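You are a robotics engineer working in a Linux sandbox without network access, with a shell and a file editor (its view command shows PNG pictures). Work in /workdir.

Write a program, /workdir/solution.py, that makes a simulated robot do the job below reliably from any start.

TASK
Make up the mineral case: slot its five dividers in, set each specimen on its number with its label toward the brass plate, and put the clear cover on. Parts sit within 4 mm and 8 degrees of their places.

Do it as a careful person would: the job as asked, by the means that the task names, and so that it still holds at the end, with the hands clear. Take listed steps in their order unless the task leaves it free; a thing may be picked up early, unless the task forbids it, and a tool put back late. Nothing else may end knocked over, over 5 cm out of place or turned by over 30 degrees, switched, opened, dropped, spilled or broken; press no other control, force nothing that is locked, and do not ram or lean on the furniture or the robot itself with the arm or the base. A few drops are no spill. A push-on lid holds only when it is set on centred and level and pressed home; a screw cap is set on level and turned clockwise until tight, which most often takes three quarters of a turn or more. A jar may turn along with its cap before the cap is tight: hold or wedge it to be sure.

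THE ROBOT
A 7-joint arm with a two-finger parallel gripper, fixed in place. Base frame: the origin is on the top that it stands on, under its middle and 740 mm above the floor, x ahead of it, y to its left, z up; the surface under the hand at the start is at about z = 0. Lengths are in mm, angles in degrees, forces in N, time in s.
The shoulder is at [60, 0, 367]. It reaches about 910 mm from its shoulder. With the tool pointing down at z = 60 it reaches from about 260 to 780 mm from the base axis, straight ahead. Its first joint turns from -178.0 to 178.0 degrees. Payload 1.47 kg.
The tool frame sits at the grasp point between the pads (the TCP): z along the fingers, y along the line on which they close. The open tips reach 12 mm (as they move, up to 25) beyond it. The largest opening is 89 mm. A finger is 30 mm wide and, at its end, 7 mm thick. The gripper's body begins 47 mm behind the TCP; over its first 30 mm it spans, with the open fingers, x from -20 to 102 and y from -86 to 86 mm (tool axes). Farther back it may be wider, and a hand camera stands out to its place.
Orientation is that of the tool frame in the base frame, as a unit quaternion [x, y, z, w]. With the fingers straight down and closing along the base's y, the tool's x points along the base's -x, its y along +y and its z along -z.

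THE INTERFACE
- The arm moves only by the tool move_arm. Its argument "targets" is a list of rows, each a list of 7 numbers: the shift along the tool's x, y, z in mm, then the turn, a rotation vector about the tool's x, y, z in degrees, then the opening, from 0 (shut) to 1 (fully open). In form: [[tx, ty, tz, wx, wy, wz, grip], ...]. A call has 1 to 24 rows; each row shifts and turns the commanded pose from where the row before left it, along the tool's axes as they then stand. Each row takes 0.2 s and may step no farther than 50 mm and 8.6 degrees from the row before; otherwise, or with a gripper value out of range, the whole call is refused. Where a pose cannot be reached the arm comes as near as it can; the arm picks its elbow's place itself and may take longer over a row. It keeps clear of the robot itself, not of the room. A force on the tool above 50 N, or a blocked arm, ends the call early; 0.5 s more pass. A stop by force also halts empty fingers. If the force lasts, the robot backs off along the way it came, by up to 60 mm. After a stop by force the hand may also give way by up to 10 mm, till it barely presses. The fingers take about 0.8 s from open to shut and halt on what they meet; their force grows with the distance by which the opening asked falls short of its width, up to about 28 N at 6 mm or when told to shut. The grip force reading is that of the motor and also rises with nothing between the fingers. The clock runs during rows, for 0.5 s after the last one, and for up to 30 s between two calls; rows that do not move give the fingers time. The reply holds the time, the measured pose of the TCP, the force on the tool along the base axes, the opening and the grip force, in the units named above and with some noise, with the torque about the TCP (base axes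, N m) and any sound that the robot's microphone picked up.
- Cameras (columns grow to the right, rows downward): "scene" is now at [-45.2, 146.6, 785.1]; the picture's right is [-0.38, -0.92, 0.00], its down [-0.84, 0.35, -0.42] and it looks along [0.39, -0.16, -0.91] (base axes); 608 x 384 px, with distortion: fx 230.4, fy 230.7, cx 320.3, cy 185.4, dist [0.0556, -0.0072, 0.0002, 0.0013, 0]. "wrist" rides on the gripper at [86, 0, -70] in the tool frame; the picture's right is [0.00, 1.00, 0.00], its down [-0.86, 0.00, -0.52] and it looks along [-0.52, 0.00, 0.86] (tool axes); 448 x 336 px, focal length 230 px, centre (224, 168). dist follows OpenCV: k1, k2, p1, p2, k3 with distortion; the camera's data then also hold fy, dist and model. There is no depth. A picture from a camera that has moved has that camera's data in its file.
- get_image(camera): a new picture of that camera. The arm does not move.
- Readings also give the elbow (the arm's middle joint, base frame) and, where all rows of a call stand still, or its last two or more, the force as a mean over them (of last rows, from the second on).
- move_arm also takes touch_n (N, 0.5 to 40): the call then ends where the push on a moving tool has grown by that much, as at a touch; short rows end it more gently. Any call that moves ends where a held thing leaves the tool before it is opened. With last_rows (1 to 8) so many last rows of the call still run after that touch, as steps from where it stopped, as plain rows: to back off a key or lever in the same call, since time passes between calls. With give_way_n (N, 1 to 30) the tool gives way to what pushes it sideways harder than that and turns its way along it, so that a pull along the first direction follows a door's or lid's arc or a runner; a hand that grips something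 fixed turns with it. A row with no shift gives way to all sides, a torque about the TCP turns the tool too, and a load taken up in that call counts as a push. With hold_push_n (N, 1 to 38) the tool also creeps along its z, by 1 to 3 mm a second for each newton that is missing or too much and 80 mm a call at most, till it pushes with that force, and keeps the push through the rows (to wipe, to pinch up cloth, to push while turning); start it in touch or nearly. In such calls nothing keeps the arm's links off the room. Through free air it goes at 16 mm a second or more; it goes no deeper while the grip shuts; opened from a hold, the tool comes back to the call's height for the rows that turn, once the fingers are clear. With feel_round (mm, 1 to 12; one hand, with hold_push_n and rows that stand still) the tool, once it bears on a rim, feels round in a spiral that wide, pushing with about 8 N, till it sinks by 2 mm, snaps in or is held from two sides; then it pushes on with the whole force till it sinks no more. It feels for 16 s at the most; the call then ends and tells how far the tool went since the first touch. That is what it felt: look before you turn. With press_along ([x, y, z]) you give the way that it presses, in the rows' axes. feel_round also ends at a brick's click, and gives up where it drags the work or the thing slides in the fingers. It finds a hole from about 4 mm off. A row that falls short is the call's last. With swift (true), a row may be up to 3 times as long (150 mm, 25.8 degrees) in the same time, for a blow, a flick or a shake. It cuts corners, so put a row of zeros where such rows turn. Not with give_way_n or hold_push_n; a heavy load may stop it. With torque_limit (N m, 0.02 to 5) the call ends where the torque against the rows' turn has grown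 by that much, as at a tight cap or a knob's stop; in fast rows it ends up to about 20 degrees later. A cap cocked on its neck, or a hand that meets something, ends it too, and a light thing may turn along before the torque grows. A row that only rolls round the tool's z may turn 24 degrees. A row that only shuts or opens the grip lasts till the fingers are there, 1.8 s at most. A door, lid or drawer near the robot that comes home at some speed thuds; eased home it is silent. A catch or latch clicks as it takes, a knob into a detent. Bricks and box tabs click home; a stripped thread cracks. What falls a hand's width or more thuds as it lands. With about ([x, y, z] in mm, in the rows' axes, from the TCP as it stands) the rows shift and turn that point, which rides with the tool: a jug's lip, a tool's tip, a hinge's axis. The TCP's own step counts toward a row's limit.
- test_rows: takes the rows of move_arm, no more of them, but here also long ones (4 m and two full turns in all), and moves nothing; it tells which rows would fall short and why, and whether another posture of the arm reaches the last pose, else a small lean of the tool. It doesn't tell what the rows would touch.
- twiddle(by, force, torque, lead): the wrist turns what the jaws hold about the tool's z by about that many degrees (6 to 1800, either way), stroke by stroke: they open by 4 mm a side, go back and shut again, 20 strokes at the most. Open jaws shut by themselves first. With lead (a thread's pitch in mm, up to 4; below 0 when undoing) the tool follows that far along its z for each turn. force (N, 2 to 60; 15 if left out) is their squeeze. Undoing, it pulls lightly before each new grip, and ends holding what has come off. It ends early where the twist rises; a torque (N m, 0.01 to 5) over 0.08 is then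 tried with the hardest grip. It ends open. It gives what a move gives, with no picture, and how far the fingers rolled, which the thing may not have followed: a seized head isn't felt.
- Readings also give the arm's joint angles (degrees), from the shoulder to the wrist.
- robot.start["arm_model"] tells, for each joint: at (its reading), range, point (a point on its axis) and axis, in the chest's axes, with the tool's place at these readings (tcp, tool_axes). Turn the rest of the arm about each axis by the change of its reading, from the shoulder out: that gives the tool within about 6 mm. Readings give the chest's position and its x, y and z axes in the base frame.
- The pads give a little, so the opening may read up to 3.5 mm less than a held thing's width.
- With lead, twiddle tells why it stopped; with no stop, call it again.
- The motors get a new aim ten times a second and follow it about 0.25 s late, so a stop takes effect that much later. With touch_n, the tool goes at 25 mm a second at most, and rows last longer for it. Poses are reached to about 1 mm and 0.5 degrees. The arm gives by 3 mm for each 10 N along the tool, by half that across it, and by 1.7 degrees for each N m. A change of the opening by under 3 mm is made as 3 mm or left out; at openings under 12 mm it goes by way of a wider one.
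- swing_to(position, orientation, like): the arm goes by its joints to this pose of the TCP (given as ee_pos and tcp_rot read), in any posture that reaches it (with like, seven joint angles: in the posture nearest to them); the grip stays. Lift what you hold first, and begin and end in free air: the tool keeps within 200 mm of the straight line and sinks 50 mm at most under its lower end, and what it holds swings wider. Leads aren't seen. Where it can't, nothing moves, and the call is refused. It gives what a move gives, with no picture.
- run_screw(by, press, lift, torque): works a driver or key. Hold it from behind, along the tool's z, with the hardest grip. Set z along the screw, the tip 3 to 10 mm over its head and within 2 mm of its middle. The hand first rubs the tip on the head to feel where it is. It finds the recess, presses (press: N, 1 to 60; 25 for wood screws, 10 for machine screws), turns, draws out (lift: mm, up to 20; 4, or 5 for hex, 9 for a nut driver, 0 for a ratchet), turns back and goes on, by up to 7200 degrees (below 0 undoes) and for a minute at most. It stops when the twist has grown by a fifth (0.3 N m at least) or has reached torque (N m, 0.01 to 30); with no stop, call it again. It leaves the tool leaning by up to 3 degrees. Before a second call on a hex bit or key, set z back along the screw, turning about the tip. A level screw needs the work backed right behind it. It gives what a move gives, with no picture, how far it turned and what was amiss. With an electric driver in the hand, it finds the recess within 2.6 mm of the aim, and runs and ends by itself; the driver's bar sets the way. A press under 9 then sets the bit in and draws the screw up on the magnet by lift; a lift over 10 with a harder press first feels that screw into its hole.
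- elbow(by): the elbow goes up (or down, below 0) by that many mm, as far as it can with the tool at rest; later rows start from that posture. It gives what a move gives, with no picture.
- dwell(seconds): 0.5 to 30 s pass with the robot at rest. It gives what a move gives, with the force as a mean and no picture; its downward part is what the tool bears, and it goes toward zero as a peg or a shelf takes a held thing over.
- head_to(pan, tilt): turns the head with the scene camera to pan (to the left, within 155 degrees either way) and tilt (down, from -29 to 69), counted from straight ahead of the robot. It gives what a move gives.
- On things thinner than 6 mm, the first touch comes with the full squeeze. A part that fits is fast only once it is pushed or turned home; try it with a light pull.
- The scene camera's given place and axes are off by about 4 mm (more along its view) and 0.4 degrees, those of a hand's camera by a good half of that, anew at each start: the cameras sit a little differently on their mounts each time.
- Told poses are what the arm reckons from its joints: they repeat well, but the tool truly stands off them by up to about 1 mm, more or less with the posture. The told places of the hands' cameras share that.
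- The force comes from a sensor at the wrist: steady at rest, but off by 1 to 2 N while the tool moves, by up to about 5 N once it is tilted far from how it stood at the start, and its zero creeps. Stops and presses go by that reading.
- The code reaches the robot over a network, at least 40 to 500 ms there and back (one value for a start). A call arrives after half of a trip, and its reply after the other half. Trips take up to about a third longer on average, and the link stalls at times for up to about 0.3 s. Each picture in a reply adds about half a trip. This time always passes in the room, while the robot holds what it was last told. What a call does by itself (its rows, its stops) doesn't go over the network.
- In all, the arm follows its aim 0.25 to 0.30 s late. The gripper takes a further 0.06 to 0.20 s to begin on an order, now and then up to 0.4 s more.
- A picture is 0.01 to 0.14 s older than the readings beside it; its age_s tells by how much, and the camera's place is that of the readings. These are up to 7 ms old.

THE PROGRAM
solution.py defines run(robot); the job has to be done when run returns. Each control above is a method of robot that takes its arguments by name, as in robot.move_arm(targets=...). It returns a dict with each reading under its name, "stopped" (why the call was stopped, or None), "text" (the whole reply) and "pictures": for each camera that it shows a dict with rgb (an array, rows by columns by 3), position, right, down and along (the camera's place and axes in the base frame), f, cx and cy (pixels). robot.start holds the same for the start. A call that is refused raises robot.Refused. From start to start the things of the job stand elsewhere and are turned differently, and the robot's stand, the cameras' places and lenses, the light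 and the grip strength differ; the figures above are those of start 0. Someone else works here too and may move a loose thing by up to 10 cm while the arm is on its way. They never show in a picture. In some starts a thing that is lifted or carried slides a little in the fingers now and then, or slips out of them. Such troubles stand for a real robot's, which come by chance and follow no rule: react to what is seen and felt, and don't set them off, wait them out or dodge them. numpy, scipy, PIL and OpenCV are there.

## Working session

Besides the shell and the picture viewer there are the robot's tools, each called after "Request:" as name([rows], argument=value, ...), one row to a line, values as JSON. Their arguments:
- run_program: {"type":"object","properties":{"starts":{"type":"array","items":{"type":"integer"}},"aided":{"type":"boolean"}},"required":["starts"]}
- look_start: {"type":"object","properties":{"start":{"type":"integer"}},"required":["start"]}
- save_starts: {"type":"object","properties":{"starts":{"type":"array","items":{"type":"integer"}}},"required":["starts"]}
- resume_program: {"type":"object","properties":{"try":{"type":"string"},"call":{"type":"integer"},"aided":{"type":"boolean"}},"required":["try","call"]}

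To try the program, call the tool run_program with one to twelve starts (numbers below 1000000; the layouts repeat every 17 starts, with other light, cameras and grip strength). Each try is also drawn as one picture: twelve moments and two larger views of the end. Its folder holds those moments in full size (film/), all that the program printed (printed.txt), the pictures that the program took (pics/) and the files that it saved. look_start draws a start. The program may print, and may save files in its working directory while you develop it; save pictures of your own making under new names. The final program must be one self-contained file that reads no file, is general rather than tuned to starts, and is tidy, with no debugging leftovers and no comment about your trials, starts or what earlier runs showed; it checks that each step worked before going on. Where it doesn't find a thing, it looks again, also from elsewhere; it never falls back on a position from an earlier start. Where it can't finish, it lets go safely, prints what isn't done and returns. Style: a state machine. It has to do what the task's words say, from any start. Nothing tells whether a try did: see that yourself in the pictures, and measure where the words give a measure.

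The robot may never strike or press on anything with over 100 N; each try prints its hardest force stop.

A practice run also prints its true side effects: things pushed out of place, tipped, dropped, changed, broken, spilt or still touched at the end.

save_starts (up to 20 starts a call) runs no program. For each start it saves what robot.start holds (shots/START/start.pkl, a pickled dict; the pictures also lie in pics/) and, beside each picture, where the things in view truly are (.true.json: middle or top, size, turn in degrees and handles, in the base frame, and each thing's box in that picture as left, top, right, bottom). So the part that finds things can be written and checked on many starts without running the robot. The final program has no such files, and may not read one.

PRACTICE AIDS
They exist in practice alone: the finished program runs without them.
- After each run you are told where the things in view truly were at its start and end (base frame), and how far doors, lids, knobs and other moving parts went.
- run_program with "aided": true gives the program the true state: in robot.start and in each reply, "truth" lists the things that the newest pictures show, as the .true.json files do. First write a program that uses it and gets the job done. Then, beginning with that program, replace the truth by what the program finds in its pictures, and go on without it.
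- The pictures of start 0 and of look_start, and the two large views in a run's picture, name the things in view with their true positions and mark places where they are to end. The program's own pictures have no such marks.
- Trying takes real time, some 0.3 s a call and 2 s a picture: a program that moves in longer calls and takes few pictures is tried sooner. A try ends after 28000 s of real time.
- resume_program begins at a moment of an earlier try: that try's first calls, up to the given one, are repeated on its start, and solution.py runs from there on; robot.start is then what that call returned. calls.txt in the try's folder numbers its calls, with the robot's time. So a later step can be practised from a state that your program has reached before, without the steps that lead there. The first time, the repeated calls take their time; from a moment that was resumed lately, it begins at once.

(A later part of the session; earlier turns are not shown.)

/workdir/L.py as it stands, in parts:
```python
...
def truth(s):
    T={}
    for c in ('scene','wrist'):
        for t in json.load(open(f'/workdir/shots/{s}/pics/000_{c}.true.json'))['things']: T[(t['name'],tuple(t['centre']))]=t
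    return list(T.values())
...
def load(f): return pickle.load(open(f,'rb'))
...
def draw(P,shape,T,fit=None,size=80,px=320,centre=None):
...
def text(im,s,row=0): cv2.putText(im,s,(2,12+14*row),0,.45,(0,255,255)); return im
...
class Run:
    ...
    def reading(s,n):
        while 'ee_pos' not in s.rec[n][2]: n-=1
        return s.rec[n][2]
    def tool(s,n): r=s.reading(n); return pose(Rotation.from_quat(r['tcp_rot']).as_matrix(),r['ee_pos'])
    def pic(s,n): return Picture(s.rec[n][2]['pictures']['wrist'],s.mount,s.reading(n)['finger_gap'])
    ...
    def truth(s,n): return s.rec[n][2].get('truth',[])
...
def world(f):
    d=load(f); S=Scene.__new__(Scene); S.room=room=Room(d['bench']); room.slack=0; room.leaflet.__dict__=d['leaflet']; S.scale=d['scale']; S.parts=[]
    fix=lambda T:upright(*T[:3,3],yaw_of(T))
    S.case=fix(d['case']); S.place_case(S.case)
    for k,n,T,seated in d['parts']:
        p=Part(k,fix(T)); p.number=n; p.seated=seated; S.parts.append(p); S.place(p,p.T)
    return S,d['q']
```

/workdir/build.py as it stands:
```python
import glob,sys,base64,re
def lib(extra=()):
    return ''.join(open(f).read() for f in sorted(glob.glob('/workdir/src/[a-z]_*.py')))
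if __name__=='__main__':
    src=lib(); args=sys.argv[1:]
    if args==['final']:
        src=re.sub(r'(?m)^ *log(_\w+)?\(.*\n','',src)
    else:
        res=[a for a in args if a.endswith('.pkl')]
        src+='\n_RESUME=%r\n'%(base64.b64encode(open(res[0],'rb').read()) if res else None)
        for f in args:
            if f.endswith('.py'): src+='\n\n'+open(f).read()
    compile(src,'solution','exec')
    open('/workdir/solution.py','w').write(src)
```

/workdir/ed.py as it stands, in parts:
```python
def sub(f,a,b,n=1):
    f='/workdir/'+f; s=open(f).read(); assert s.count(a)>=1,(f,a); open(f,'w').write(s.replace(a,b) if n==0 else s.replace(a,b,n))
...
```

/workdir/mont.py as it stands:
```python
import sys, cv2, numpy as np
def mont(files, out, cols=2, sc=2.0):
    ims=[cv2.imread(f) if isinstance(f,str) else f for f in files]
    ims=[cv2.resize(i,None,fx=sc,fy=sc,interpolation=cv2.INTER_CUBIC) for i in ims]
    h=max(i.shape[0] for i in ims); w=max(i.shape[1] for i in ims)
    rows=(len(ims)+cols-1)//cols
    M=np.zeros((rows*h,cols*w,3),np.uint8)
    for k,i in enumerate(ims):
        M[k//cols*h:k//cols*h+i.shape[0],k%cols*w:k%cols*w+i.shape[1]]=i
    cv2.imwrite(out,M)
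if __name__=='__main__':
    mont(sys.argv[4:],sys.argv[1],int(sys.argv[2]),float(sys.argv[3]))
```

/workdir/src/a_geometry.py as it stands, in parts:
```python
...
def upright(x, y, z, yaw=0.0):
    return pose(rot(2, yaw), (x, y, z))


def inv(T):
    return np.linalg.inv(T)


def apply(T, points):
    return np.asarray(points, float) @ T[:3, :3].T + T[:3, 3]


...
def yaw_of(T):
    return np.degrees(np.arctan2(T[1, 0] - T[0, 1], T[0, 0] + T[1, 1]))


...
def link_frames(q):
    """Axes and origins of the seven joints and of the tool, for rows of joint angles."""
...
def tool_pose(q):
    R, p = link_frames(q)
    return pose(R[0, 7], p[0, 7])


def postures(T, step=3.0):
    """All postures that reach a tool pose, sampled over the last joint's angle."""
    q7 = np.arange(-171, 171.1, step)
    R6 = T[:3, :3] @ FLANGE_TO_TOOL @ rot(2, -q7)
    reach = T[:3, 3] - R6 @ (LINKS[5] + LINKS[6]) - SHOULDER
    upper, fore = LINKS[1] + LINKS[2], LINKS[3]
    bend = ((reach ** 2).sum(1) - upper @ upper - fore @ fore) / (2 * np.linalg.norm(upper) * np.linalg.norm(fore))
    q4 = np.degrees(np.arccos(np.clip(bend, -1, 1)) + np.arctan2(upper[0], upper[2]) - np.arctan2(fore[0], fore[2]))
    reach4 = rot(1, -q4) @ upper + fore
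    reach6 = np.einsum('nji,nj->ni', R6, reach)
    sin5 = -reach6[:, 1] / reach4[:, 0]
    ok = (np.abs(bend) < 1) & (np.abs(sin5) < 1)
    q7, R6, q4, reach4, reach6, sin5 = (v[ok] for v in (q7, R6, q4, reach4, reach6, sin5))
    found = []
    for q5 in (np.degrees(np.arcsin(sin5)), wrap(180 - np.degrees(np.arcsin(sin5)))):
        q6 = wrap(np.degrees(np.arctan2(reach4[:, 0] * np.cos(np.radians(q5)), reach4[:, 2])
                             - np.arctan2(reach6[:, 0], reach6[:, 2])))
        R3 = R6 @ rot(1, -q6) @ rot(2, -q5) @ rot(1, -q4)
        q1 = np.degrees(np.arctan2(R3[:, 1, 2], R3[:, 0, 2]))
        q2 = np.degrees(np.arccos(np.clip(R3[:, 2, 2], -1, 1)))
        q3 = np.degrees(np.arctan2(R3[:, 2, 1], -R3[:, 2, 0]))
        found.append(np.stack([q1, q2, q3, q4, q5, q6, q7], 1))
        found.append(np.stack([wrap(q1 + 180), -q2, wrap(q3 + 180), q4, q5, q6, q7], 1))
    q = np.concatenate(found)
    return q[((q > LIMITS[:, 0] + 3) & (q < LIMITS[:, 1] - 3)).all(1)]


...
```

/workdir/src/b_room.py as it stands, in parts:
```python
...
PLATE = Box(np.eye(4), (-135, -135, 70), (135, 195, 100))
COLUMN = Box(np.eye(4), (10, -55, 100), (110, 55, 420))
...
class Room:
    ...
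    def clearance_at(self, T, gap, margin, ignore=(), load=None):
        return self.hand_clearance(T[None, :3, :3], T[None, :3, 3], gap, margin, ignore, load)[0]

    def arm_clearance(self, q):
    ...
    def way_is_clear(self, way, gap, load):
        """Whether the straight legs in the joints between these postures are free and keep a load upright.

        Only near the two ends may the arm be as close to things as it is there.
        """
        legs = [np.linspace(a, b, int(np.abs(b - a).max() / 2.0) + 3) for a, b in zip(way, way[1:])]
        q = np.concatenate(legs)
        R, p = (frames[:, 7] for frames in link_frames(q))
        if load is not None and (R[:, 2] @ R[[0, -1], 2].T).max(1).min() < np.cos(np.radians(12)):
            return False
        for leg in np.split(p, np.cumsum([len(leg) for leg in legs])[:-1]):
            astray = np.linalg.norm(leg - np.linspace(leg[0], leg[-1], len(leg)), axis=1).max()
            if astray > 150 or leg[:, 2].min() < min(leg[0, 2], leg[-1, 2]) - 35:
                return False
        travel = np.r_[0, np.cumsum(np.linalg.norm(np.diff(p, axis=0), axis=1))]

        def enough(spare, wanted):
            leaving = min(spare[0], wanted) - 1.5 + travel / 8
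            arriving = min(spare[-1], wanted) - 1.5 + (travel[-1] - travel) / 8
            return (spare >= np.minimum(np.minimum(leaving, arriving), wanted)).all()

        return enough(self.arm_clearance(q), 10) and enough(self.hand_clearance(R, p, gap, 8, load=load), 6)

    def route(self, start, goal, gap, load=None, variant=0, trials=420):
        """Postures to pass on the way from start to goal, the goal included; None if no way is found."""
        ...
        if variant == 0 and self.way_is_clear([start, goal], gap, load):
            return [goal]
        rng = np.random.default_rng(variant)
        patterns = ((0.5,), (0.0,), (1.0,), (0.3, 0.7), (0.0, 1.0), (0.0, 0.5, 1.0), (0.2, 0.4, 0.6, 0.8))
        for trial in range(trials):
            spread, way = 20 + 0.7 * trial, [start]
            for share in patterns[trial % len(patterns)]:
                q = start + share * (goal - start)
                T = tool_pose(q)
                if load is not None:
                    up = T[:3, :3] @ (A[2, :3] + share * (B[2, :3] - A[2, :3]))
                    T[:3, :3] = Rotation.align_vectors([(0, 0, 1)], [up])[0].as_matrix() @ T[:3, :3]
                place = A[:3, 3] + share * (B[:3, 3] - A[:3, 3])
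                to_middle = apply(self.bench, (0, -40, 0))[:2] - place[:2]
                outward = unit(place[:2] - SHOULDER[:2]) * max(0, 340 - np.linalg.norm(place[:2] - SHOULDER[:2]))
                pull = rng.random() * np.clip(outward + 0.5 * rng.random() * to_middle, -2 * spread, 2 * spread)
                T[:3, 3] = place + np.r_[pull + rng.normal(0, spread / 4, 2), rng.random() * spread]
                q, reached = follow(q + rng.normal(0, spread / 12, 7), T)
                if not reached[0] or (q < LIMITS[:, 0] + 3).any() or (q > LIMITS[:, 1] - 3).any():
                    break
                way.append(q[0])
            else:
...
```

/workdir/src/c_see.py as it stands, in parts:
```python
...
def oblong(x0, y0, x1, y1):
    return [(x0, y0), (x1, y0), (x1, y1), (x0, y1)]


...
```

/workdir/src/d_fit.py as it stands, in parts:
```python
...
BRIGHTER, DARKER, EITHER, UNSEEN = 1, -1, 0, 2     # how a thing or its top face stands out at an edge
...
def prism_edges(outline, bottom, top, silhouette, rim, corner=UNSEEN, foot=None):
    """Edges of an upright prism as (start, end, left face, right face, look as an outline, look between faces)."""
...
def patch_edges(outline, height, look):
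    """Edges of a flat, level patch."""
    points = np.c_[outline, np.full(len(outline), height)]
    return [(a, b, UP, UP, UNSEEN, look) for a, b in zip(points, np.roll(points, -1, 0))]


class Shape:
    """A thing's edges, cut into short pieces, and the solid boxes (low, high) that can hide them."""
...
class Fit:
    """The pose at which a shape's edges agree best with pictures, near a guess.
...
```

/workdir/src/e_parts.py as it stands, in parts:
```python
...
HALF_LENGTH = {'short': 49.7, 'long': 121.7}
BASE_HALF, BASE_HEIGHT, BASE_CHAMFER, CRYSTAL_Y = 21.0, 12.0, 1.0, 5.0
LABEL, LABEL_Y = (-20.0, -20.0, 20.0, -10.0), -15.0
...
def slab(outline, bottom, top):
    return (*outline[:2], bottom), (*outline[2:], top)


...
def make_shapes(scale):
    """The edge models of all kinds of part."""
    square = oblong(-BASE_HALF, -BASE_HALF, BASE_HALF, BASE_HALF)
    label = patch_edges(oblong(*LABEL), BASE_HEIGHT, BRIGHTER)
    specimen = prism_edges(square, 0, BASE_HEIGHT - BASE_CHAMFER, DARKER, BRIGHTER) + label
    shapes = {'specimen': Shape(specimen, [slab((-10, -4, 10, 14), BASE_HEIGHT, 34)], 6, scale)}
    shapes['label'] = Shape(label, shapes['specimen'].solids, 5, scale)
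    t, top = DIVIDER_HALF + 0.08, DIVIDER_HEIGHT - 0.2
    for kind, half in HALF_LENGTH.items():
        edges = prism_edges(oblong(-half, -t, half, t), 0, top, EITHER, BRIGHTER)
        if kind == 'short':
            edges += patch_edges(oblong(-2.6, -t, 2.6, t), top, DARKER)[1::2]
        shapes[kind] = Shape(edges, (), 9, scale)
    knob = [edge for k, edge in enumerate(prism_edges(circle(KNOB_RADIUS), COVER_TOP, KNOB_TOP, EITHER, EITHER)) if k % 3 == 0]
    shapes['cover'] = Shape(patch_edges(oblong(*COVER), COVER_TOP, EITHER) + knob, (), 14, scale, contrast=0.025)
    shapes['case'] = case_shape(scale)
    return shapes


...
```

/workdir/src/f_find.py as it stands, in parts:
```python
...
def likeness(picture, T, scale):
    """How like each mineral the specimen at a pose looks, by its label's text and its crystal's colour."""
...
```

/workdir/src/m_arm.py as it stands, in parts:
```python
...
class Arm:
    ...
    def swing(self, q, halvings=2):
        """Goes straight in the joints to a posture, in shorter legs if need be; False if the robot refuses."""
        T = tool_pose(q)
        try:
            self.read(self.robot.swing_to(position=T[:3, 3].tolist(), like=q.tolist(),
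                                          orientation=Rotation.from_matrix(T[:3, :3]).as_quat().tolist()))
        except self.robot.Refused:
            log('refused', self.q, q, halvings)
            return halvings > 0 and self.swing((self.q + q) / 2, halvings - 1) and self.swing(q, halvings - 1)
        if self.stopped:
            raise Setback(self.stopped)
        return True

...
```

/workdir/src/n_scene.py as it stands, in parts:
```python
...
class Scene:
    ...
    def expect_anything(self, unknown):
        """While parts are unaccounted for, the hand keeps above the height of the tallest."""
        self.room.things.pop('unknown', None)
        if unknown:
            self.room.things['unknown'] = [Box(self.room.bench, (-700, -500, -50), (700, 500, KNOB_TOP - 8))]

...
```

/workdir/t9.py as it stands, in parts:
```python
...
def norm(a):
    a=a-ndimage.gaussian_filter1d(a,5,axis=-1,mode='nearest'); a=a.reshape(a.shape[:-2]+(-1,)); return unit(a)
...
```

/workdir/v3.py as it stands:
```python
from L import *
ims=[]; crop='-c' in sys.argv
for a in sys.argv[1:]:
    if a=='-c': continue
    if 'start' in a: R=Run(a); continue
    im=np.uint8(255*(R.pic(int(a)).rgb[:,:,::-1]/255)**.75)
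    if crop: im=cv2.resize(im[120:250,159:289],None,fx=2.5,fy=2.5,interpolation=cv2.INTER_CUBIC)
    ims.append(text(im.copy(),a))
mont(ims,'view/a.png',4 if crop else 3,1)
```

View /workdir/runs/025_start112/film.png

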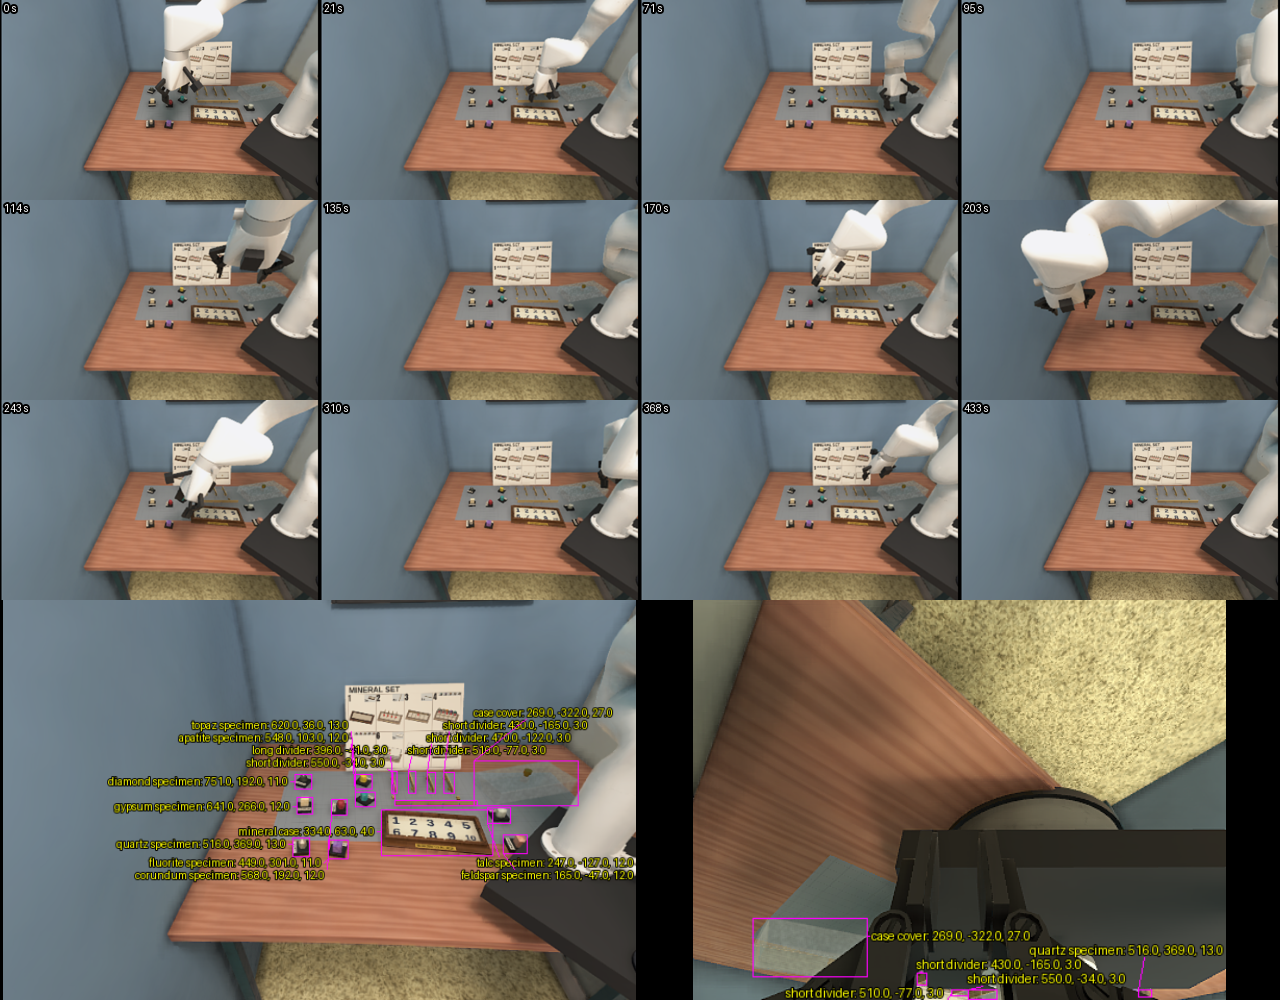

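```bash
cd /workdir && sed -n 30,44p runs/025_start112/trace.txt | cut -c1-160;  sed -n 90,99p runs/025_start112/trace.txt | cut -c1-160; sed -n 195,202p runs/025_start112/trace.txt | cut -c1-160
```

```text
30 swing_to 81.2 [496.0, 414.5, 91.6] q [59, 51, -10, 83, -18, 57, 123] F [0.0, 0.6, -1.2] [-0.14, -0.03, -0.01] gap 88.8 0.0  
31 get_image taken
32 swing_to 83.9 [459.8, 342.2, 90.8] q [55, 46, -11, 91, -7, 65, 150] F [-0.2, -0.2, 0.0] [0.03, -0.02, 0.01] gap 88.8 0.1  
33 get_image taken
34 swing_to 87.0 [724.9, 238.5, 90.8] q [34, 67, -14, 56, -14, 58, 96] F [-0.3, 0.6, -1.1] [-0.14, -0.08, -0.01] gap 88.8 0.1  
35 get_image taken
36 swing_to 89.2 [644.7, 72.1, 91.7] q [21, 55, -10, 74, -10, 69, 138] F [0.1, -0.2, 0.4] [0.05, 0.01, -0.01] gap 88.8 0.0  
37 get_image taken
38 swing_to 92.3 [394.1, -60.8, 118.0] q [15, 25, -19, 124, -3, 66, 165] F [-0.1, -1.2, 1.9] [0.17, -0.18, -0.1] gap 88.8 0.0  
39 swing_to 94.0 [125.5, -203.0, 112.8] q [-18, 20, -39, 145, -2, 62, 162] F [-0.2, -1.0, 3.0] [-0.11, -0.27, -0.11] gap 88.8 0.0  
40 get_image taken
41 swing_to 95.3 [124.2, -206.0, 112.9] q [-19, 20, -39, 144, -1, 63, 161] F [-0.2, -1.1, 2.9] [-0.1, -0.25, -0.12] gap 88.8 0.1  
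42 get_image taken
43 swing_to 98.0 [308.9, -341.7, 172.7] q [-36, 22, -14, 115, -5, 67, 159] F [0.0, -0.7, 1.7] [0.04, -0.09, -0.05] gap 88.8 0.0  
44 get_image taken
90 swing_to 185.2 [791.3, 170.1, 236.0] q [14, 49, 5, 67, -25, 46, 51] F [0.2, 0.9, -1.6] [-0.15, -0.06, -0.06] gap 88.8 0.0  
91 get_image taken
92 swing_to 189.9 [397.2, -39.1, 252.0] q [-17, -12, 19, 142, -14, 61, 129] F [0.1, 0.0, 0.1] [0.0, 0.01, -0.01] gap 88.8 0.2  
93 swing_to 192.2 [-19.3, -253.5, 236.2] q [-88, -21, -4, 153, -22, 66, 141] F [0.0, -0.6, 1.4] [0.02, -0.07, -0.04] gap 88.8 0.2  
94 get_image taken
95 swing_to 195.9 [126.2, -204.4, 113.0] q [-18, 20, -39, 144, -2, 63, 162] F [-0.3, -0.9, 2.9] [-0.11, -0.28, -0.1] gap 88.8 0.0  
96 get_image taken
97 swing_to 197.3 [123.4, -207.6, 113.0] q [-20, 21, -39, 144, -1, 63, 161] F [-0.3, -0.9, 2.7] [-0.1, -0.25, -0.1] gap 88.8 0.0  
98 get_image taken
99 swing_to 200.8 [330.3, 168.5, 190.9] q [48, 7, -12, 133, -5, 69, 158] F [0.0, -0.6, 0.6] [0.11, -0.04, -0.03] gap 88.8 0.0  
195 get_image taken
196 swing_to 396.5 [-1.5, -225.9, 139.1] q [-49, 9, -39, 148, -15, 62, 161] F [-0.3, -0.4, 2.1] [-0.14, -0.16, -0.06] gap 88.8 0.1  
197 get_image taken
198 swing_to 399.4 [126.1, -204.3, 113.4] q [-19, 20, -38, 144, -2, 63, 162] F [-0.5, -1.0, 2.9] [-0.1, -0.31, -0.13] gap 88.8 0.1  
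199 get_image taken
200 swing_to 400.7 [122.8, -208.0, 113.5] q [-20, 21, -39, 144, -1, 63, 161] F [-0.4, -0.8, 2.8] [-0.14, -0.28, -0.09] gap 88.8 0.0  
201 get_image taken
202 swing_to 404.2 [604.9, -40.4, 155.8] q [7, 46, -11, 79, -1, 79, 158] F [-0.2, -0.6, 1.1] [0.1, -0.11, -0.05] gap 88.8 0.0  
```

```bash
cd /workdir && python3 v3.py 025_start112 40 42 94 197 025_start110 339 338 2>&1 | tail -3; grep -n "calcite" runs/025_start110/log.txt | head -40; sed -n '/^\[33[0-9]\]/p;/^\[34[0-9]\]/p;/^\[35[0-5]\]/p' runs/025_start110/log.txt | cut -c1-220
```

```text
    def pic(s,n): return Picture(s.rec[n][2]['pictures']['wrist'],s.mount,s.reading(n)['finger_gap'])
                                 ~~~~~~~~~~~~~~~~~~~~~~~^^^^^^^^^
KeyError: 'wrist'
67:[166]   specimen 3 (calcite) [-177.5 -116.6   -8.7] -174.60 2 [-0.5 -0.6  0.3  0.4  0.   0. ]
229:[334] plan specimen 3 (calcite) ((0, 5.0), 90.5, 60, 15.0) 22.00 False
230:[334] STATE approach specimen 3 (calcite)
233:[339] STATE recover specimen 3 (calcite)
235:[341] STATE search specimen 3 (calcite)
236:[348]   found again True specimen 3 (calcite) [-177.6 -116.3   -8.7] [-0.6 -0.3  0.3 -0.1  0.   0. ]
237:[348] STATE choose specimen 3 (calcite)
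238:[348] plan specimen 3 (calcite) ((0, 5.0), 90.5, 60, 15.0) 21.14 False
239:[348] STATE approach specimen 3 (calcite)
242:[354] STATE recover specimen 3 (calcite)
244:[356] STATE search specimen 3 (calcite)
245:[363]   found again True specimen 3 (calcite) [-177.1 -116.1   -8.7] [-0.1 -0.1  0.3  0.2  0.   0. ]
246:[363] STATE choose specimen 3 (calcite)
247:[363] plan specimen 3 (calcite) ((0, 5.0), 90.5, 60, 15.0) 21.30 False
248:[363] STATE approach specimen 3 (calcite)
251:[369] STATE recover specimen 3 (calcite)
253:[371] STATE search specimen 3 (calcite)
254:[378]   found again True specimen 3 (calcite) [-177.1 -116.1   -8.7] [-0.1 -0.1  0.3  0.2  0.   0. ]
255:[378] STATE choose specimen 3 (calcite)
256:[378] plan specimen 3 (calcite) ((0, 5.0), 90.5, 60, 15.0) 21.13 False
257:[378] STATE approach specimen 3 (calcite)
260:[384] STATE recover specimen 3 (calcite)
262:[386] STATE search specimen 3 (calcite)
263:[393]   found again True specimen 3 (calcite) [-177.3 -116.2   -8.7] [-0.3 -0.2  0.3  0.2  0.   0. ]
264:[393] STATE choose specimen 3 (calcite)
265:[393] plan specimen 3 (calcite) ((0, 5.0), 90.5, 60, 15.0) 21.13 False
266:[393] STATE approach specimen 3 (calcite)
269:[399] STATE recover specimen 3 (calcite)
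271:[401] STATE search specimen 3 (calcite)
272:[408]   found again True specimen 3 (calcite) [-177.5 -116.2   -8.7] [-0.5 -0.2  0.3 -0.1  0.   0. ]
273:[408] STATE choose specimen 3 (calcite)
274:[408] plan specimen 3 (calcite) ((0, 5.0), 90.5, 60, 15.0) 21.14 False
275:[408] STATE approach specimen 3 (calcite)
278:[414] STATE recover specimen 3 (calcite)
280:[416] STATE search specimen 3 (calcite)
281:[423]   found again True specimen 3 (calcite) [-177.4 -116.    -8.7] [-0.4 -0.   0.3  0.1  0.   0. ]
282:[423] STATE choose specimen 3 (calcite)
283:[423] plan specimen 3 (calcite) ((0, 5.0), 90.5, 60, 15.0) 21.14 False
284:[423] STATE approach specimen 3 (calcite)
287:[429] STATE recover specimen 3 (calcite)
[331]   down (0, 0) [-1.   0.1 -0.3] [-0.6  0.1 -0.3] 14.40
[331] STATE let_go specimen 2 (gypsum)
[334]   case 0.77 267 [ 0.2 -0.2  0.  -0.   0.   0. ] far 0.77 [ 0.2 -0.2  0.  -0.   0.   0. ] err [-0.2 -0.5  0.8 -0.2]
[334]   seat specimen 2 (gypsum) 0.93 14 [ 0.  -0.   0.  -0.   0.   0.1] None err [-1.4  0.   0.8 -0.2  0.   0. ]
[334] STATE choose specimen 2 (gypsum)
[334] plan specimen 3 (calcite) ((0, 5.0), 90.5, 60, 15.0) 22.00 False
[334] STATE approach specimen 3 (calcite)
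[339]   standoff 0.37 52 [-0.5 -0.4  0.1  0.   0.  -0.2] err [ 0.  -0.1  0.3  0.2  0.   0. ]
[339] SETBACK it is gone [-170.4 -186.    58.7]
[339] STATE recover specimen 3 (calcite)
[341]   lost err [-0.5 -0.6  0.3  0.4  0.   0. ]
[341] STATE search specimen 3 (calcite)
[348]   found again True specimen 3 (calcite) [-177.6 -116.3   -8.7] [-0.6 -0.3  0.3 -0.1  0.   0. ]
[348] STATE choose specimen 3 (calcite)
[348] plan specimen 3 (calcite) ((0, 5.0), 90.5, 60, 15.0) 21.14 False
[348] STATE approach specimen 3 (calcite)
[354]   standoff 0.40 52 [-0.6  0.3  0.2  0.   0.   0.3] err [-0.1 -0.5  0.3  0.2  0.   0. ]
[354] SETBACK it is gone [-171.2 -185.    59.2]
[354] STATE recover specimen 3 (calcite)
```

```bash
cd /workdir && python3 v3.py 025_start112 40 42 94 197 025_start110 339 341 2>&1 | tail -3; tail -32 runs/025_start110/log.txt | cut -c1-200; grep -n "case " runs/025_start110/log.txt | head -5; grep -n "cal " runs/025_start110/log.txt
```

```text
[459] SETBACK it is gone [-171.2 -185.    58.5]
[459] STATE recover specimen 3 (calcite)
[461]   lost err [-0.1 -0.1  0.3 -0.   0.   0. ]
[461] STATE search specimen 3 (calcite)
[468]   found again True specimen 3 (calcite) [-177.3 -116.1   -8.7] [-0.3 -0.1  0.3  0.2  0.   0. ]
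[468] STATE choose specimen 3 (calcite)
[468] plan specimen 3 (calcite) ((0, 5.0), 90.5, 60, 15.0) 21.30 False
[468] STATE approach specimen 3 (calcite)
[474]   standoff 0.35 53 [ 2.1  0.3  0.   0.  -0.   0.2] err [-2.4 -0.6  0.3  0.4  0.   0. ]
[474] SETBACK it is gone [-170.2 -185.4   58.8]
[474] STATE recover specimen 3 (calcite)
[476]   lost err [-0.3 -0.1  0.3  0.2  0.   0. ]
[476] STATE search specimen 3 (calcite)
[483]   found again True specimen 3 (calcite) [-177.6 -116.2   -8.7] [-0.6 -0.2  0.3  0.1  0.   0. ]
[483] STATE choose specimen 3 (calcite)
[483] plan specimen 3 (calcite) ((0, 5.0), 90.5, 60, 15.0) 21.13 False
[483] STATE approach specimen 3 (calcite)
[489]   standoff 0.42 53 [-0.9  0.5  0.1 -0.  -0.   0.5] err [ 0.4 -0.6  0.3  0.5  0.   0. ]
[489] STATE take specimen 3 (calcite)
[492]   between 0.34 37 [ 0.3 -1.2 -0.  -0.  -0.  -0.2] err [-0.   0.5  0.3  0.3  0.   0. ]
[493]   closed 21.10 28 [-1.6 -0.8  7.1] [ 0.7 -1.6 -1.5]
[493] SETBACK the fingers shut on nothing [-175.9 -139.6   33. ]
[493] STATE recover specimen 3 (calcite)
[496]   lost err [ 3.4 -0.6  0.3 -0.5  0.   0. ]
[496] STATE search specimen 3 (calcite)
[505] rejected specimen [-183.   -86.9   -8.7]
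[508] rejected specimen [-232.8 -466.7   -8.7]
[508] overview 470 [ 547.5 -118.9    3.3] ['specimen']
[511] overview 470 [ 124.3 -288.7    3.3] ['specimen']
[516] rejected specimen [-181.1 -103.4   -8.7]
[516]   found again False a short divider [247.2 -82.8  -2.7] [ 1.2 -0.8  0.3 -0.2  0.   0. ]
[516] STATE choose specimen 3 (calcite)
4:[7] STATE survey_case 
81:[178]   case 0.11 396 [ 0.5 -0.9  0.1  0.   0.   0.7] far 0.09 [-0.7  2.1  0.  -0.  -0.  -2.1] err [-33.3 -68.7   0.8   0.7]
82:[184]   case 0.83 391 [-0.1  0.1 -0.2 -0.   0.   0. ] far 0.83 [-0.1  0.1 -0.2 -0.   0.   0. ] err [ 0.2 -0.9  0.6 -0.1]
86:[190]   case 0.80 400 [-0.4 -0.2 -0.1 -0.   0.  -0. ] far 0.80 [-0.4 -0.1 -0.1 -0.   0.  -0. ] err [ 0.5 -0.7  0.7 -0.1]
90:[197]   case 0.76 401 [-0.1  0.3 -0.5  0.   0.  -0. ] far 0.76 [-0.1  0.3 -0.5  0.   0.  -0. ] err [ 0.7 -1.   0.2 -0.1]
5:[15] cal [ 0.4  0.9 -4.5] [ 285.6 -138.4   -9.4] -169.02 1.0002
52:[166] cal [ 0.4  1.2 -5. ] [ 285.6 -138.3   -8.7] -169.00 1.0000
```

View /workdir/view/a.png

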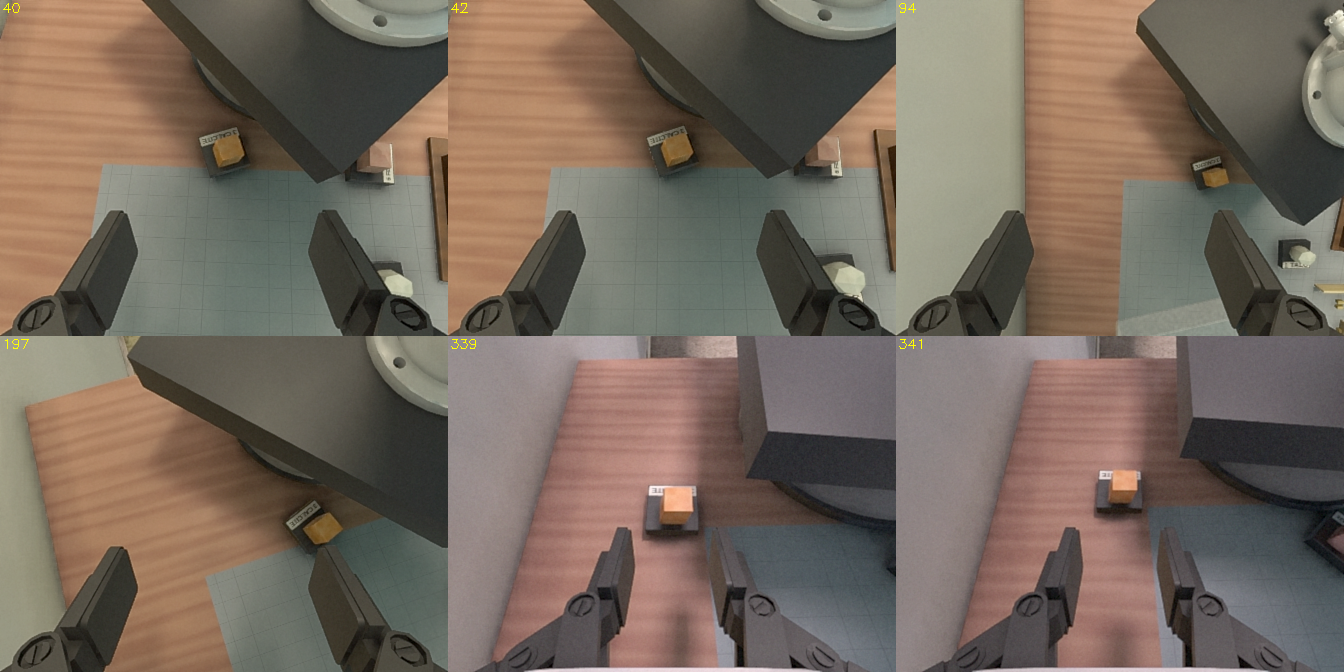

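```bash
cd /workdir && cat > t22.py <<'EOF'
from L import *
ims=[]
for run,ns in (('025_start112',(40,42,96,197)),('025_start110',(339,341,489,492))):
    R=Run(run); st=R.st; sh=make_shapes(st['scale'])
    for n in ns:
        t=[t for t in R.truth(n) if 'calcite' in t['name']][0]
        T=upright(*t['centre'][:2],st['case'][2,3],t['yaw']); P=R.pic(n)
        f=Fit(sh['specimen'],T,[P],(2,2,.25,0,0,4),hiders=(PLATE,COLUMN))
        print(run,n,round(f.quality,2),f.count,f.move,likeness(P,f.T,st['scale']),t['size'])
        ims.append(text(draw(P,sh['specimen'],f.T,f,size=90),f'{n} {f.quality:.2f}'))
mont(ims,'view/a.png',4,1)
EOF
python3 t22.py
```

```text
025_start112 40 0.38 51 [-1.27 -0.63 -0.04  0.   -0.    0.26] [-0.1   0.29  0.74  0.1   0.09  0.    0.04  0.13 -0.14 -0.18] [42.0, 42.0, 34.0]
025_start112 42 0.36 51 [-0.96 -0.39  0.    0.    0.    0.2 ] [-0.13  0.26  0.8   0.14  0.09  0.02  0.03  0.11 -0.1  -0.13] [42.0, 42.0, 34.0]
025_start112 96 0.36 51 [-1.33  2.21 -0.23  0.   -0.    0.41] [-0.29 -0.06  0.03 -0.21 -0.18 -0.18 -0.31 -0.02 -0.31 -0.35] [42.0, 42.0, 34.0]
025_start112 197 0.5 56 [-0.66  0.26  0.01 -0.    0.    0.1 ] [-0.22  0.29  0.79  0.1   0.1   0.04  0.    0.15 -0.02 -0.15] [42.0, 42.0, 34.0]
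025_start110 339 0.37 52 [-0.04  0.13  0.08  0.    0.    0.24] [0. 0. 0. 0. 0. 0. 0. 0. 0. 0.] [42.0, 42.0, 34.0]
025_start110 341 0.42 46 [-0.24  0.32  0.08  0.   -0.    0.49] [0. 0. 0. 0. 0. 0. 0. 0. 0. 0.] [42.0, 42.0, 34.0]
025_start110 489 0.42 53 [-0.31  0.65  0.15 -0.   -0.    0.54] [0. 0. 0. 0. 0. 0. 0. 0. 0. 0.] [42.0, 42.0, 34.0]
025_start110 492 0.33 37 [-0.14 -0.58 -0.06 -0.   -0.    0.39] [-0.09  0.31  0.72  0.03  0.09  0.21  0.18 -0.02 -0.13 -0.12] [42.0, 42.0, 34.0]
```

View /workdir/view/a.png

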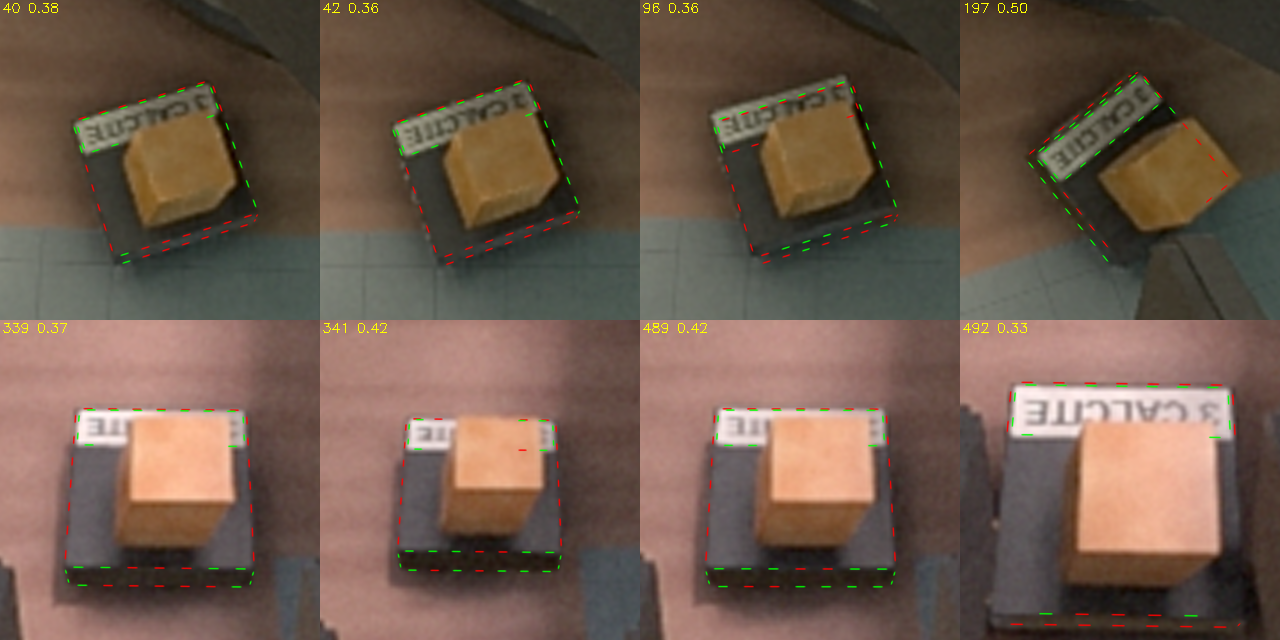

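```bash
cd /workdir && cat > t23.py <<'EOF'
from L import *
rng=np.random.default_rng(0)
def variant(scale,cut,contrast):
    h=BASE_HALF; label=patch_edges(oblong(*LABEL),BASE_HEIGHT,BRIGHTER)
    if cut:
        e=prism_edges([(-h,-h),(h,-h),(h,-9),(h,h),(-h,h),(-h,-9)],0,11,DARKER,BRIGHTER)
        e=[x for x in e if not(min(x[0][2],x[1][2])>10 and x[0][1]+x[1][1]<-20)]
    else: e=prism_edges(oblong(-h,-h,h,h),0,11,DARKER,BRIGHTER)
    return Shape(e+label,[slab((-10,-4,10,14),BASE_HEIGHT,34)],6,scale,contrast)
V=[(0,.07),(1,.07),(1,.05),(1,.035)]
res={v:[] for v in V}; fal={v:[] for v in V}
for d in sorted(glob.glob('runs/02[45]*')):
    R=Run(d[5:]); st=R.st; sh={v:variant(st['scale'],*v) for v in V}
    ns=[int(n) for n,k in re.findall(r'approach specimen.*\n(?:.*(?:route|refused).*\n)*\[(\d+)\] +(standoff)',R.log)]
    if '110' in d: ns=ns[:5]
    if '111' in d: ns=ns[:4]+ns[-7:]
    if '112' in d: ns=[40,42,96,98,199]
    for n in ns:
        P=R.pic(n); tip=apply(R.tool(n),(0,0,80))
        t=min([t for t in R.truth(n) if 'specimen' in t['name']],key=lambda t:np.linalg.norm(t['centre'][:2]-tip[:2]))
        T=upright(*t['centre'][:2],st['case'][2,3],t['yaw'])
        G=T@upright(*rng.normal(0,1,2),0,rng.normal(0,1.5))
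        a=rng.random()*6.28; F=T@upright(*rng.uniform(12,60)*np.array([np.cos(a),np.sin(a)]),0,rng.normal(0,10))
        for v in V:
            f=Fit(sh[v],G,[P],(2,2,.25,0,0,4),hiders=(PLATE,COLUMN)); e=inv(T)@f.T
            res[v].append((f.quality,*e[:2,3],yaw_of(e)))
            f=Fit(sh[v],F,[P],(2,2,.25,0,0,4),hiders=(PLATE,COLUMN))
            if f.count>=14: fal[v].append(f.quality)
for v in V:
    r=np.array(res[v]); print(v,len(r),'true q',np.percentile(r[:,0],[0,2,10,50]),'false',np.percentile(fal[v],[50,90,98,100]),'rms',np.sqrt((r[:,1:]**2).mean(0)),'max',np.abs(r[:,1:]).max(0))
EOF
python3 t23.py; python3 - <<'EOF'
import glob,json
n=0
for f in glob.glob('/workdir/shots/*/pics/*.true.json'):
    for t in json.load(open(f))['things']:
        n+=1
        if t.get('tilt'): print(f,t['name'],t['tilt'])
print(n)
EOF
```

```text
(0, 0.07) 145 true q [0.35 0.37 0.49 0.63] false [0.11 0.23 0.29 0.44] rms [0.64 0.69 0.38] max [2.09 2.21 1.08]
(1, 0.07) 145 true q [0.43 0.43 0.58 0.73] false [0.12 0.25 0.32 0.36] rms [0.7  0.64 0.43] max [4.27 2.02 1.2 ]
(1, 0.05) 145 true q [0.45 0.47 0.62 0.78] false [0.14 0.28 0.34 0.44] rms [0.6  0.64 0.43] max [2.07 2.04 1.24]
(1, 0.035) 145 true q [0.48 0.49 0.65 0.81] false [0.17 0.31 0.38 0.48] rms [0.64 0.64 0.43] max [2.54 2.06 1.28]
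1178
```

```bash
cd /workdir && cat ed.py && python3 - <<'EOF'
from ed import *
sub('src/e_parts.py',"""    square = oblong(-BASE_HALF, -BASE_HALF, BASE_HALF, BASE_HALF)
    label = patch_edges(oblong(*LABEL), BASE_HEIGHT, BRIGHTER)
    specimen = prism_edges(square, 0, BASE_HEIGHT - BASE_CHAMFER, DARKER, BRIGHTER) + label
    shapes = {'specimen': Shape(specimen, [slab((-10, -4, 10, 14), BASE_HEIGHT, 34)], 6, scale)}
""","""    h, behind = BASE_HALF, LABEL[3] + 1
    label = patch_edges(oblong(*LABEL), BASE_HEIGHT, BRIGHTER)
    base = prism_edges([(-h, -h), (h, -h), (h, behind), (h, h), (-h, h), (-h, behind)], 0, BASE_SIDE, DARKER, BRIGHTER)
    clear_of_label = [edge for edge in base if min(edge[0][2], edge[1][2]) == 0 or max(edge[0][1], edge[1][1]) > behind]
    shapes = {'specimen': Shape(clear_of_label + label, [slab((-10, -4, 10, 14), BASE_HEIGHT, 34)], 6, scale, 0.05)}
""")
sub('src/e_parts.py',"BASE_HALF, BASE_HEIGHT, BASE_CHAMFER, CRYSTAL_Y = 21.0, 12.0, 1.0, 5.0","BASE_HALF, BASE_HEIGHT, BASE_SIDE, CRYSTAL_Y = 21.0, 12.0, 11.0, 5.0")
EOF
cat > t24.py <<'EOF'
from L import *
ok=0;tot=0
for d in sorted(glob.glob('runs/02[45]*')):
    R=Run(d[5:])
    for n,a,b in re.findall(r'\[(\d+)\] no route \[(.*?)\] \[(.*?)\]',R.log):
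        n=int(n); k=max([k for k in R.states if k<=n] or [0])
        S,_=world(d+'/state%04d.pkl'%(k or min(R.states)))
        S.expect_anything(k==0 or n==227)
        a,b=np.array(a.split(),float),np.array(b.split(),float); gap=R.reading(n)['finger_gap']
        t=time.time(); w=S.room.route(a,b,gap); tot+=1; ok+=w is not None
        print(d[5:],n,a[:2],b[:2],w and len(w),'%.1fs'%(time.time()-t),'' if w else (S.room.clearance_at(tool_pose(a),gap,8),S.room.clearance_at(tool_pose(b),gap,8),S.room.arm_clearance(np.array([a,b]))))
print(ok,tot)
EOF
python3 - <<'EOF'
import sys; sys.path.insert(0,'/workdir')
from ed import *
sub('/workdir/src/b_room.py',"""        for leg in np.split(p, np.cumsum([len(leg) for leg in legs])[:-1]):
            astray = np.linalg.norm(leg - np.linspace(leg[0], leg[-1], len(leg)), axis=1).max()
            if astray > 150 or leg[:, 2].min() < min(leg[0, 2], leg[-1, 2]) - 35:
                return False
""","")
sub('/workdir/src/b_room.py',"""        legs = [np.linspace(a, b, int(np.abs(b - a).max() / 2.0) + 3) for a, b in zip(way, way[1:])]
        q = np.concatenate(legs)
""","""        q = np.concatenate([np.linspace(a, b, int(np.abs(b - a).max() / 2.0) + 3) for a, b in zip(way, way[1:])])
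""")
sub('/workdir/src/b_room.py',"place = A[:3, 3] + share * (B[:3, 3] - A[:3, 3])\n","place = T[:3, 3].copy() if trial % 2 else A[:3, 3] + share * (B[:3, 3] - A[:3, 3])\n")
sub('/workdir/src/a_geometry.py','''def postures(T''','''def bulges(a, b):
    """Whether the tool strays far from the straight line while the joints go straight between two postures."""
    p = link_frames(np.linspace(a, b, 25))[1][:, 7]
    astray = np.linalg.norm(p - np.linspace(p[0], p[-1], len(p)), axis=1).max()
    return astray > 150 or p[:, 2].min() < min(p[0, 2], p[-1, 2]) - 35


def postures(T''')
sub('/workdir/src/m_arm.py','''        T = tool_pose(q)
        try:''','''        T, halfway = tool_pose(q), (self.q + q) / 2
        if bulges(self.q, q):
            return self.swing(halfway, halvings) and self.swing(q, halvings)
        try:''')
sub('/workdir/src/m_arm.py',"self.swing((self.q + q) / 2, halvings - 1)","self.swing(halfway, halvings - 1)")
EOF
cd /workdir && python3 t24.py
```

```text
def sub(f,a,b,n=1):
    f='/workdir/'+f; s=open(f).read(); assert s.count(a)>=1,(f,a); open(f,'w').write(s.replace(a,b) if n==0 else s.replace(a,b,n))
def cut(f,a,b,new=''):
    f='/workdir/'+f; s=open(f).read(); i=s.index(a); j=s.index(b,i) if b else len(s); open(f,'w').write(s[:i]+new+s[j:])
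025_start104 60 [10.3 -6.5] [-131.7  -15.5] None 1.4s (np.float64(34.976615642794), np.float64(16.04892329665529), array([106.08,  62.05]))
025_start104 60 [10.3 -6.5] [-152.3  -26.8] None 1.3s (np.float64(34.976615642794), np.float64(81.60623820897695), array([106.08,  64.29]))
025_start104 60 [10.3 -6.5] [-127.7  -43.3] None 1.3s (np.float64(34.976615642794), np.float64(9.092883686341679), array([106.08,  52.26]))
025_start104 60 [10.3 -6.5] [-133.1  -53.5] None 1.5s (np.float64(34.976615642794), np.float64(38.39393320270699), array([106.08,  79.05]))
025_start104 60 [10.3 -6.5] [-106.2  -61. ] None 1.4s (np.float64(34.976615642794), np.float64(7.026395465928772), array([106.08,  42.76]))
025_start104 60 [10.3 -6.5] [-140.7  -65.6] None 1.4s (np.float64(34.976615642794), np.float64(36.36568387602273), array([106.08,  76.58]))
025_start109 71 [ 55. -22.] [-159.3  -36. ] None 1.4s (np.float64(273.1613646398751), np.float64(23.985842356114972), array([102.78,  37.3 ]))
025_start110 82 [-74.2  16.4] [ 77.2 100.7] None 1.2s (np.float64(79.18257737324504), np.float64(16.457599404817756), array([63.01,  2.75]))
025_start110 104 [25.8 43.3] [-154.2  -28.9] None 1.5s (np.float64(77.67713165090584), np.float64(8.26108733784065), array([134.76,  50.79]))
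025_start110 104 [25.8 43.3] [161.8 -31.8] None 1.5s (np.float64(77.67713165090584), np.float64(17.025332883180837), array([134.76,  25.35]))
025_start110 104 [25.8 43.3] [160.8 -30.2] None 1.5s (np.float64(77.67713165090584), np.float64(19.715380104220557), array([134.76,  18.71]))
025_start110 104 [25.8 43.3] [161.1 -28.9] None 1.4s (np.float64(77.67713165090584), np.float64(24.288583194936564), array([134.76,  15.  ]))
025_start110 126 [-98.9  17.5] [152.5 -32.9] None 1.3s (np.float64(17.57764653104323), np.float64(28.649370092978415), array([72.75, 21.79]))
025_start112 78 [-150.   -46.5] [ 34.3 -22.2] None 1.3s (np.float64(6.326923049966126), np.float64(217.80210298523053), array([73.02, 77.66]))
025_start112 78 [-150.   -46.5] [ 53. -19.] None 1.3s (np.float64(6.326923049966126), np.float64(231.5679074987135), array([73.02, 98.05]))
025_start112 78 [-150.   -46.5] [ 60.9 -17.9] None 1.2s (np.float64(6.326923049966126), np.float64(235.71825278101062), array([ 73.02, 100.8 ]))
025_start112 78 [-150.   -46.5] [  5.6 -46.8] None 1.2s (np.float64(6.326923049966126), np.float64(103.89987528241991), array([73.02, 38.64]))
025_start112 217 [-142.9  -13. ] [46.6 22. ] None 1.0s (np.float64(35.21694141862755), np.float64(52.34841387451713), array([ 60.98, 123.12]))
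025_start112 217 [-142.9  -13. ] [24.9 25.7] None 1.0s (np.float64(35.21694141862755), np.float64(52.032337124131985), array([ 60.98, 144.29]))
025_start112 217 [-142.9  -13. ] [47.3 11.8] None 1.0s (np.float64(35.21694141862755), np.float64(51.980203766087456), array([ 60.98, 105.54]))
025_start112 217 [-142.9  -13. ] [46.1 33.1] None 1.0s (np.float64(35.21694141862755), np.float64(52.013262691575164), array([ 60.98, 128.85]))
025_start116 54 [70.5 -3.3] [-104.8   25.3] None 1.3s (np.float64(59.38836030552898), np.float64(39.14979442412937), array([47.82, 28.22]))
025_start116 54 [70.5 -3.3] [-111.1   15. ] None 1.3s (np.float64(59.38836030552898), np.float64(53.77753545552548), array([47.82, 77.1 ]))
025_start116 54 [70.5 -3.3] [-123.2    5.1] None 1.4s (np.float64(59.38836030552898), np.float64(77.89383779681663), array([ 47.82, 121.92]))
025_start116 54 [70.5 -3.3] [-131.6    5.7] None 1.2s (np.float64(59.38836030552898), np.float64(120.99299669213616), array([ 47.82, 108.87]))
025_start116 54 [70.5 -3.3] [-114.4    6.2] None 1.2s (np.float64(59.38836030552898), np.float64(93.94784532298746), array([ 47.82, 106.51]))
025_start116 54 [70.5 -3.3] [-119.1    7.5] None 1.3s (np.float64(59.38836030552898), np.float64(57.53738541415066), array([ 47.82, 100.26]))
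025_start116 54 [70.5 -3.3] [-95.    5.7] None 1.3s (np.float64(59.38836030552898), np.float64(77.4902738767849), array([ 47.82, 127.17]))
025_start116 54 [70.5 -3.3] [-116.1   -5.1] None 1.2s (np.float64(59.38836030552898), np.float64(108.39750768379957), array([ 47.82, 104.24]))
025_start116 54 [70.5 -3.3] [-101.    18.1] None 1.2s (np.float64(59.38836030552898), np.float64(53.64502970573517), array([47.82, 77.24]))
025_start116 54 [70.5 -3.3] [-137.3  -10.1] None 1.0s (np.float64(59.38836030552898), np.float64(196.9288567113278), array([47.82, 89.2 ]))
025_start116 54 [70.5 -3.3] [-122.2  -17.9] None 1.4s (np.float64(59.38836030552898), np.float64(116.49047478143854), array([47.82, 70.52]))
025_start116 54 [70.5 -3.3] [-133.7   16.1] None 1.4s (np.float64(59.38836030552898), np.float64(43.12004665899792), array([47.82, 83.21]))
025_start118 227 [27.8 22.5] [-48.6 -24.2] None 1.1s (np.float64(14.857883306193543), np.float64(42.00198217967909), array([ 3.11, 29.39]))
025_start118 234 [-16.    3.7] [26.8 22.6] None 1.0s (np.float64(5.199100857887288), np.float64(6.6339346911575205), array([52.92,  3.09]))
025_start118 235 [-16.    3.7] [28.  22.9] None 0.9s (np.float64(5.199100857887288), np.float64(5.652719853754643), array([52.92,  3.27]))
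025_start118 236 [-16.    3.7] [26.8 22.4] None 0.9s (np.float64(4.2077612155614155), np.float64(7.086508592359888), array([52.92,  3.72]))
0 37Traceback (most recent call last):
  File "<stdin>", line 3, in <module>
  File "/workdir/ed.py", line 2, in sub
    f='/workdir/'+f; s=open(f).read(); assert s.count(a)>=1,(f,a); open(f,'w').write(s.replace(a,b) if n==0 else s.replace(a,b,n))
                       ~~~~^^^
FileNotFoundError: [Errno 2] No such file or directory: '/workdir//workdir/src/b_room.py'
```

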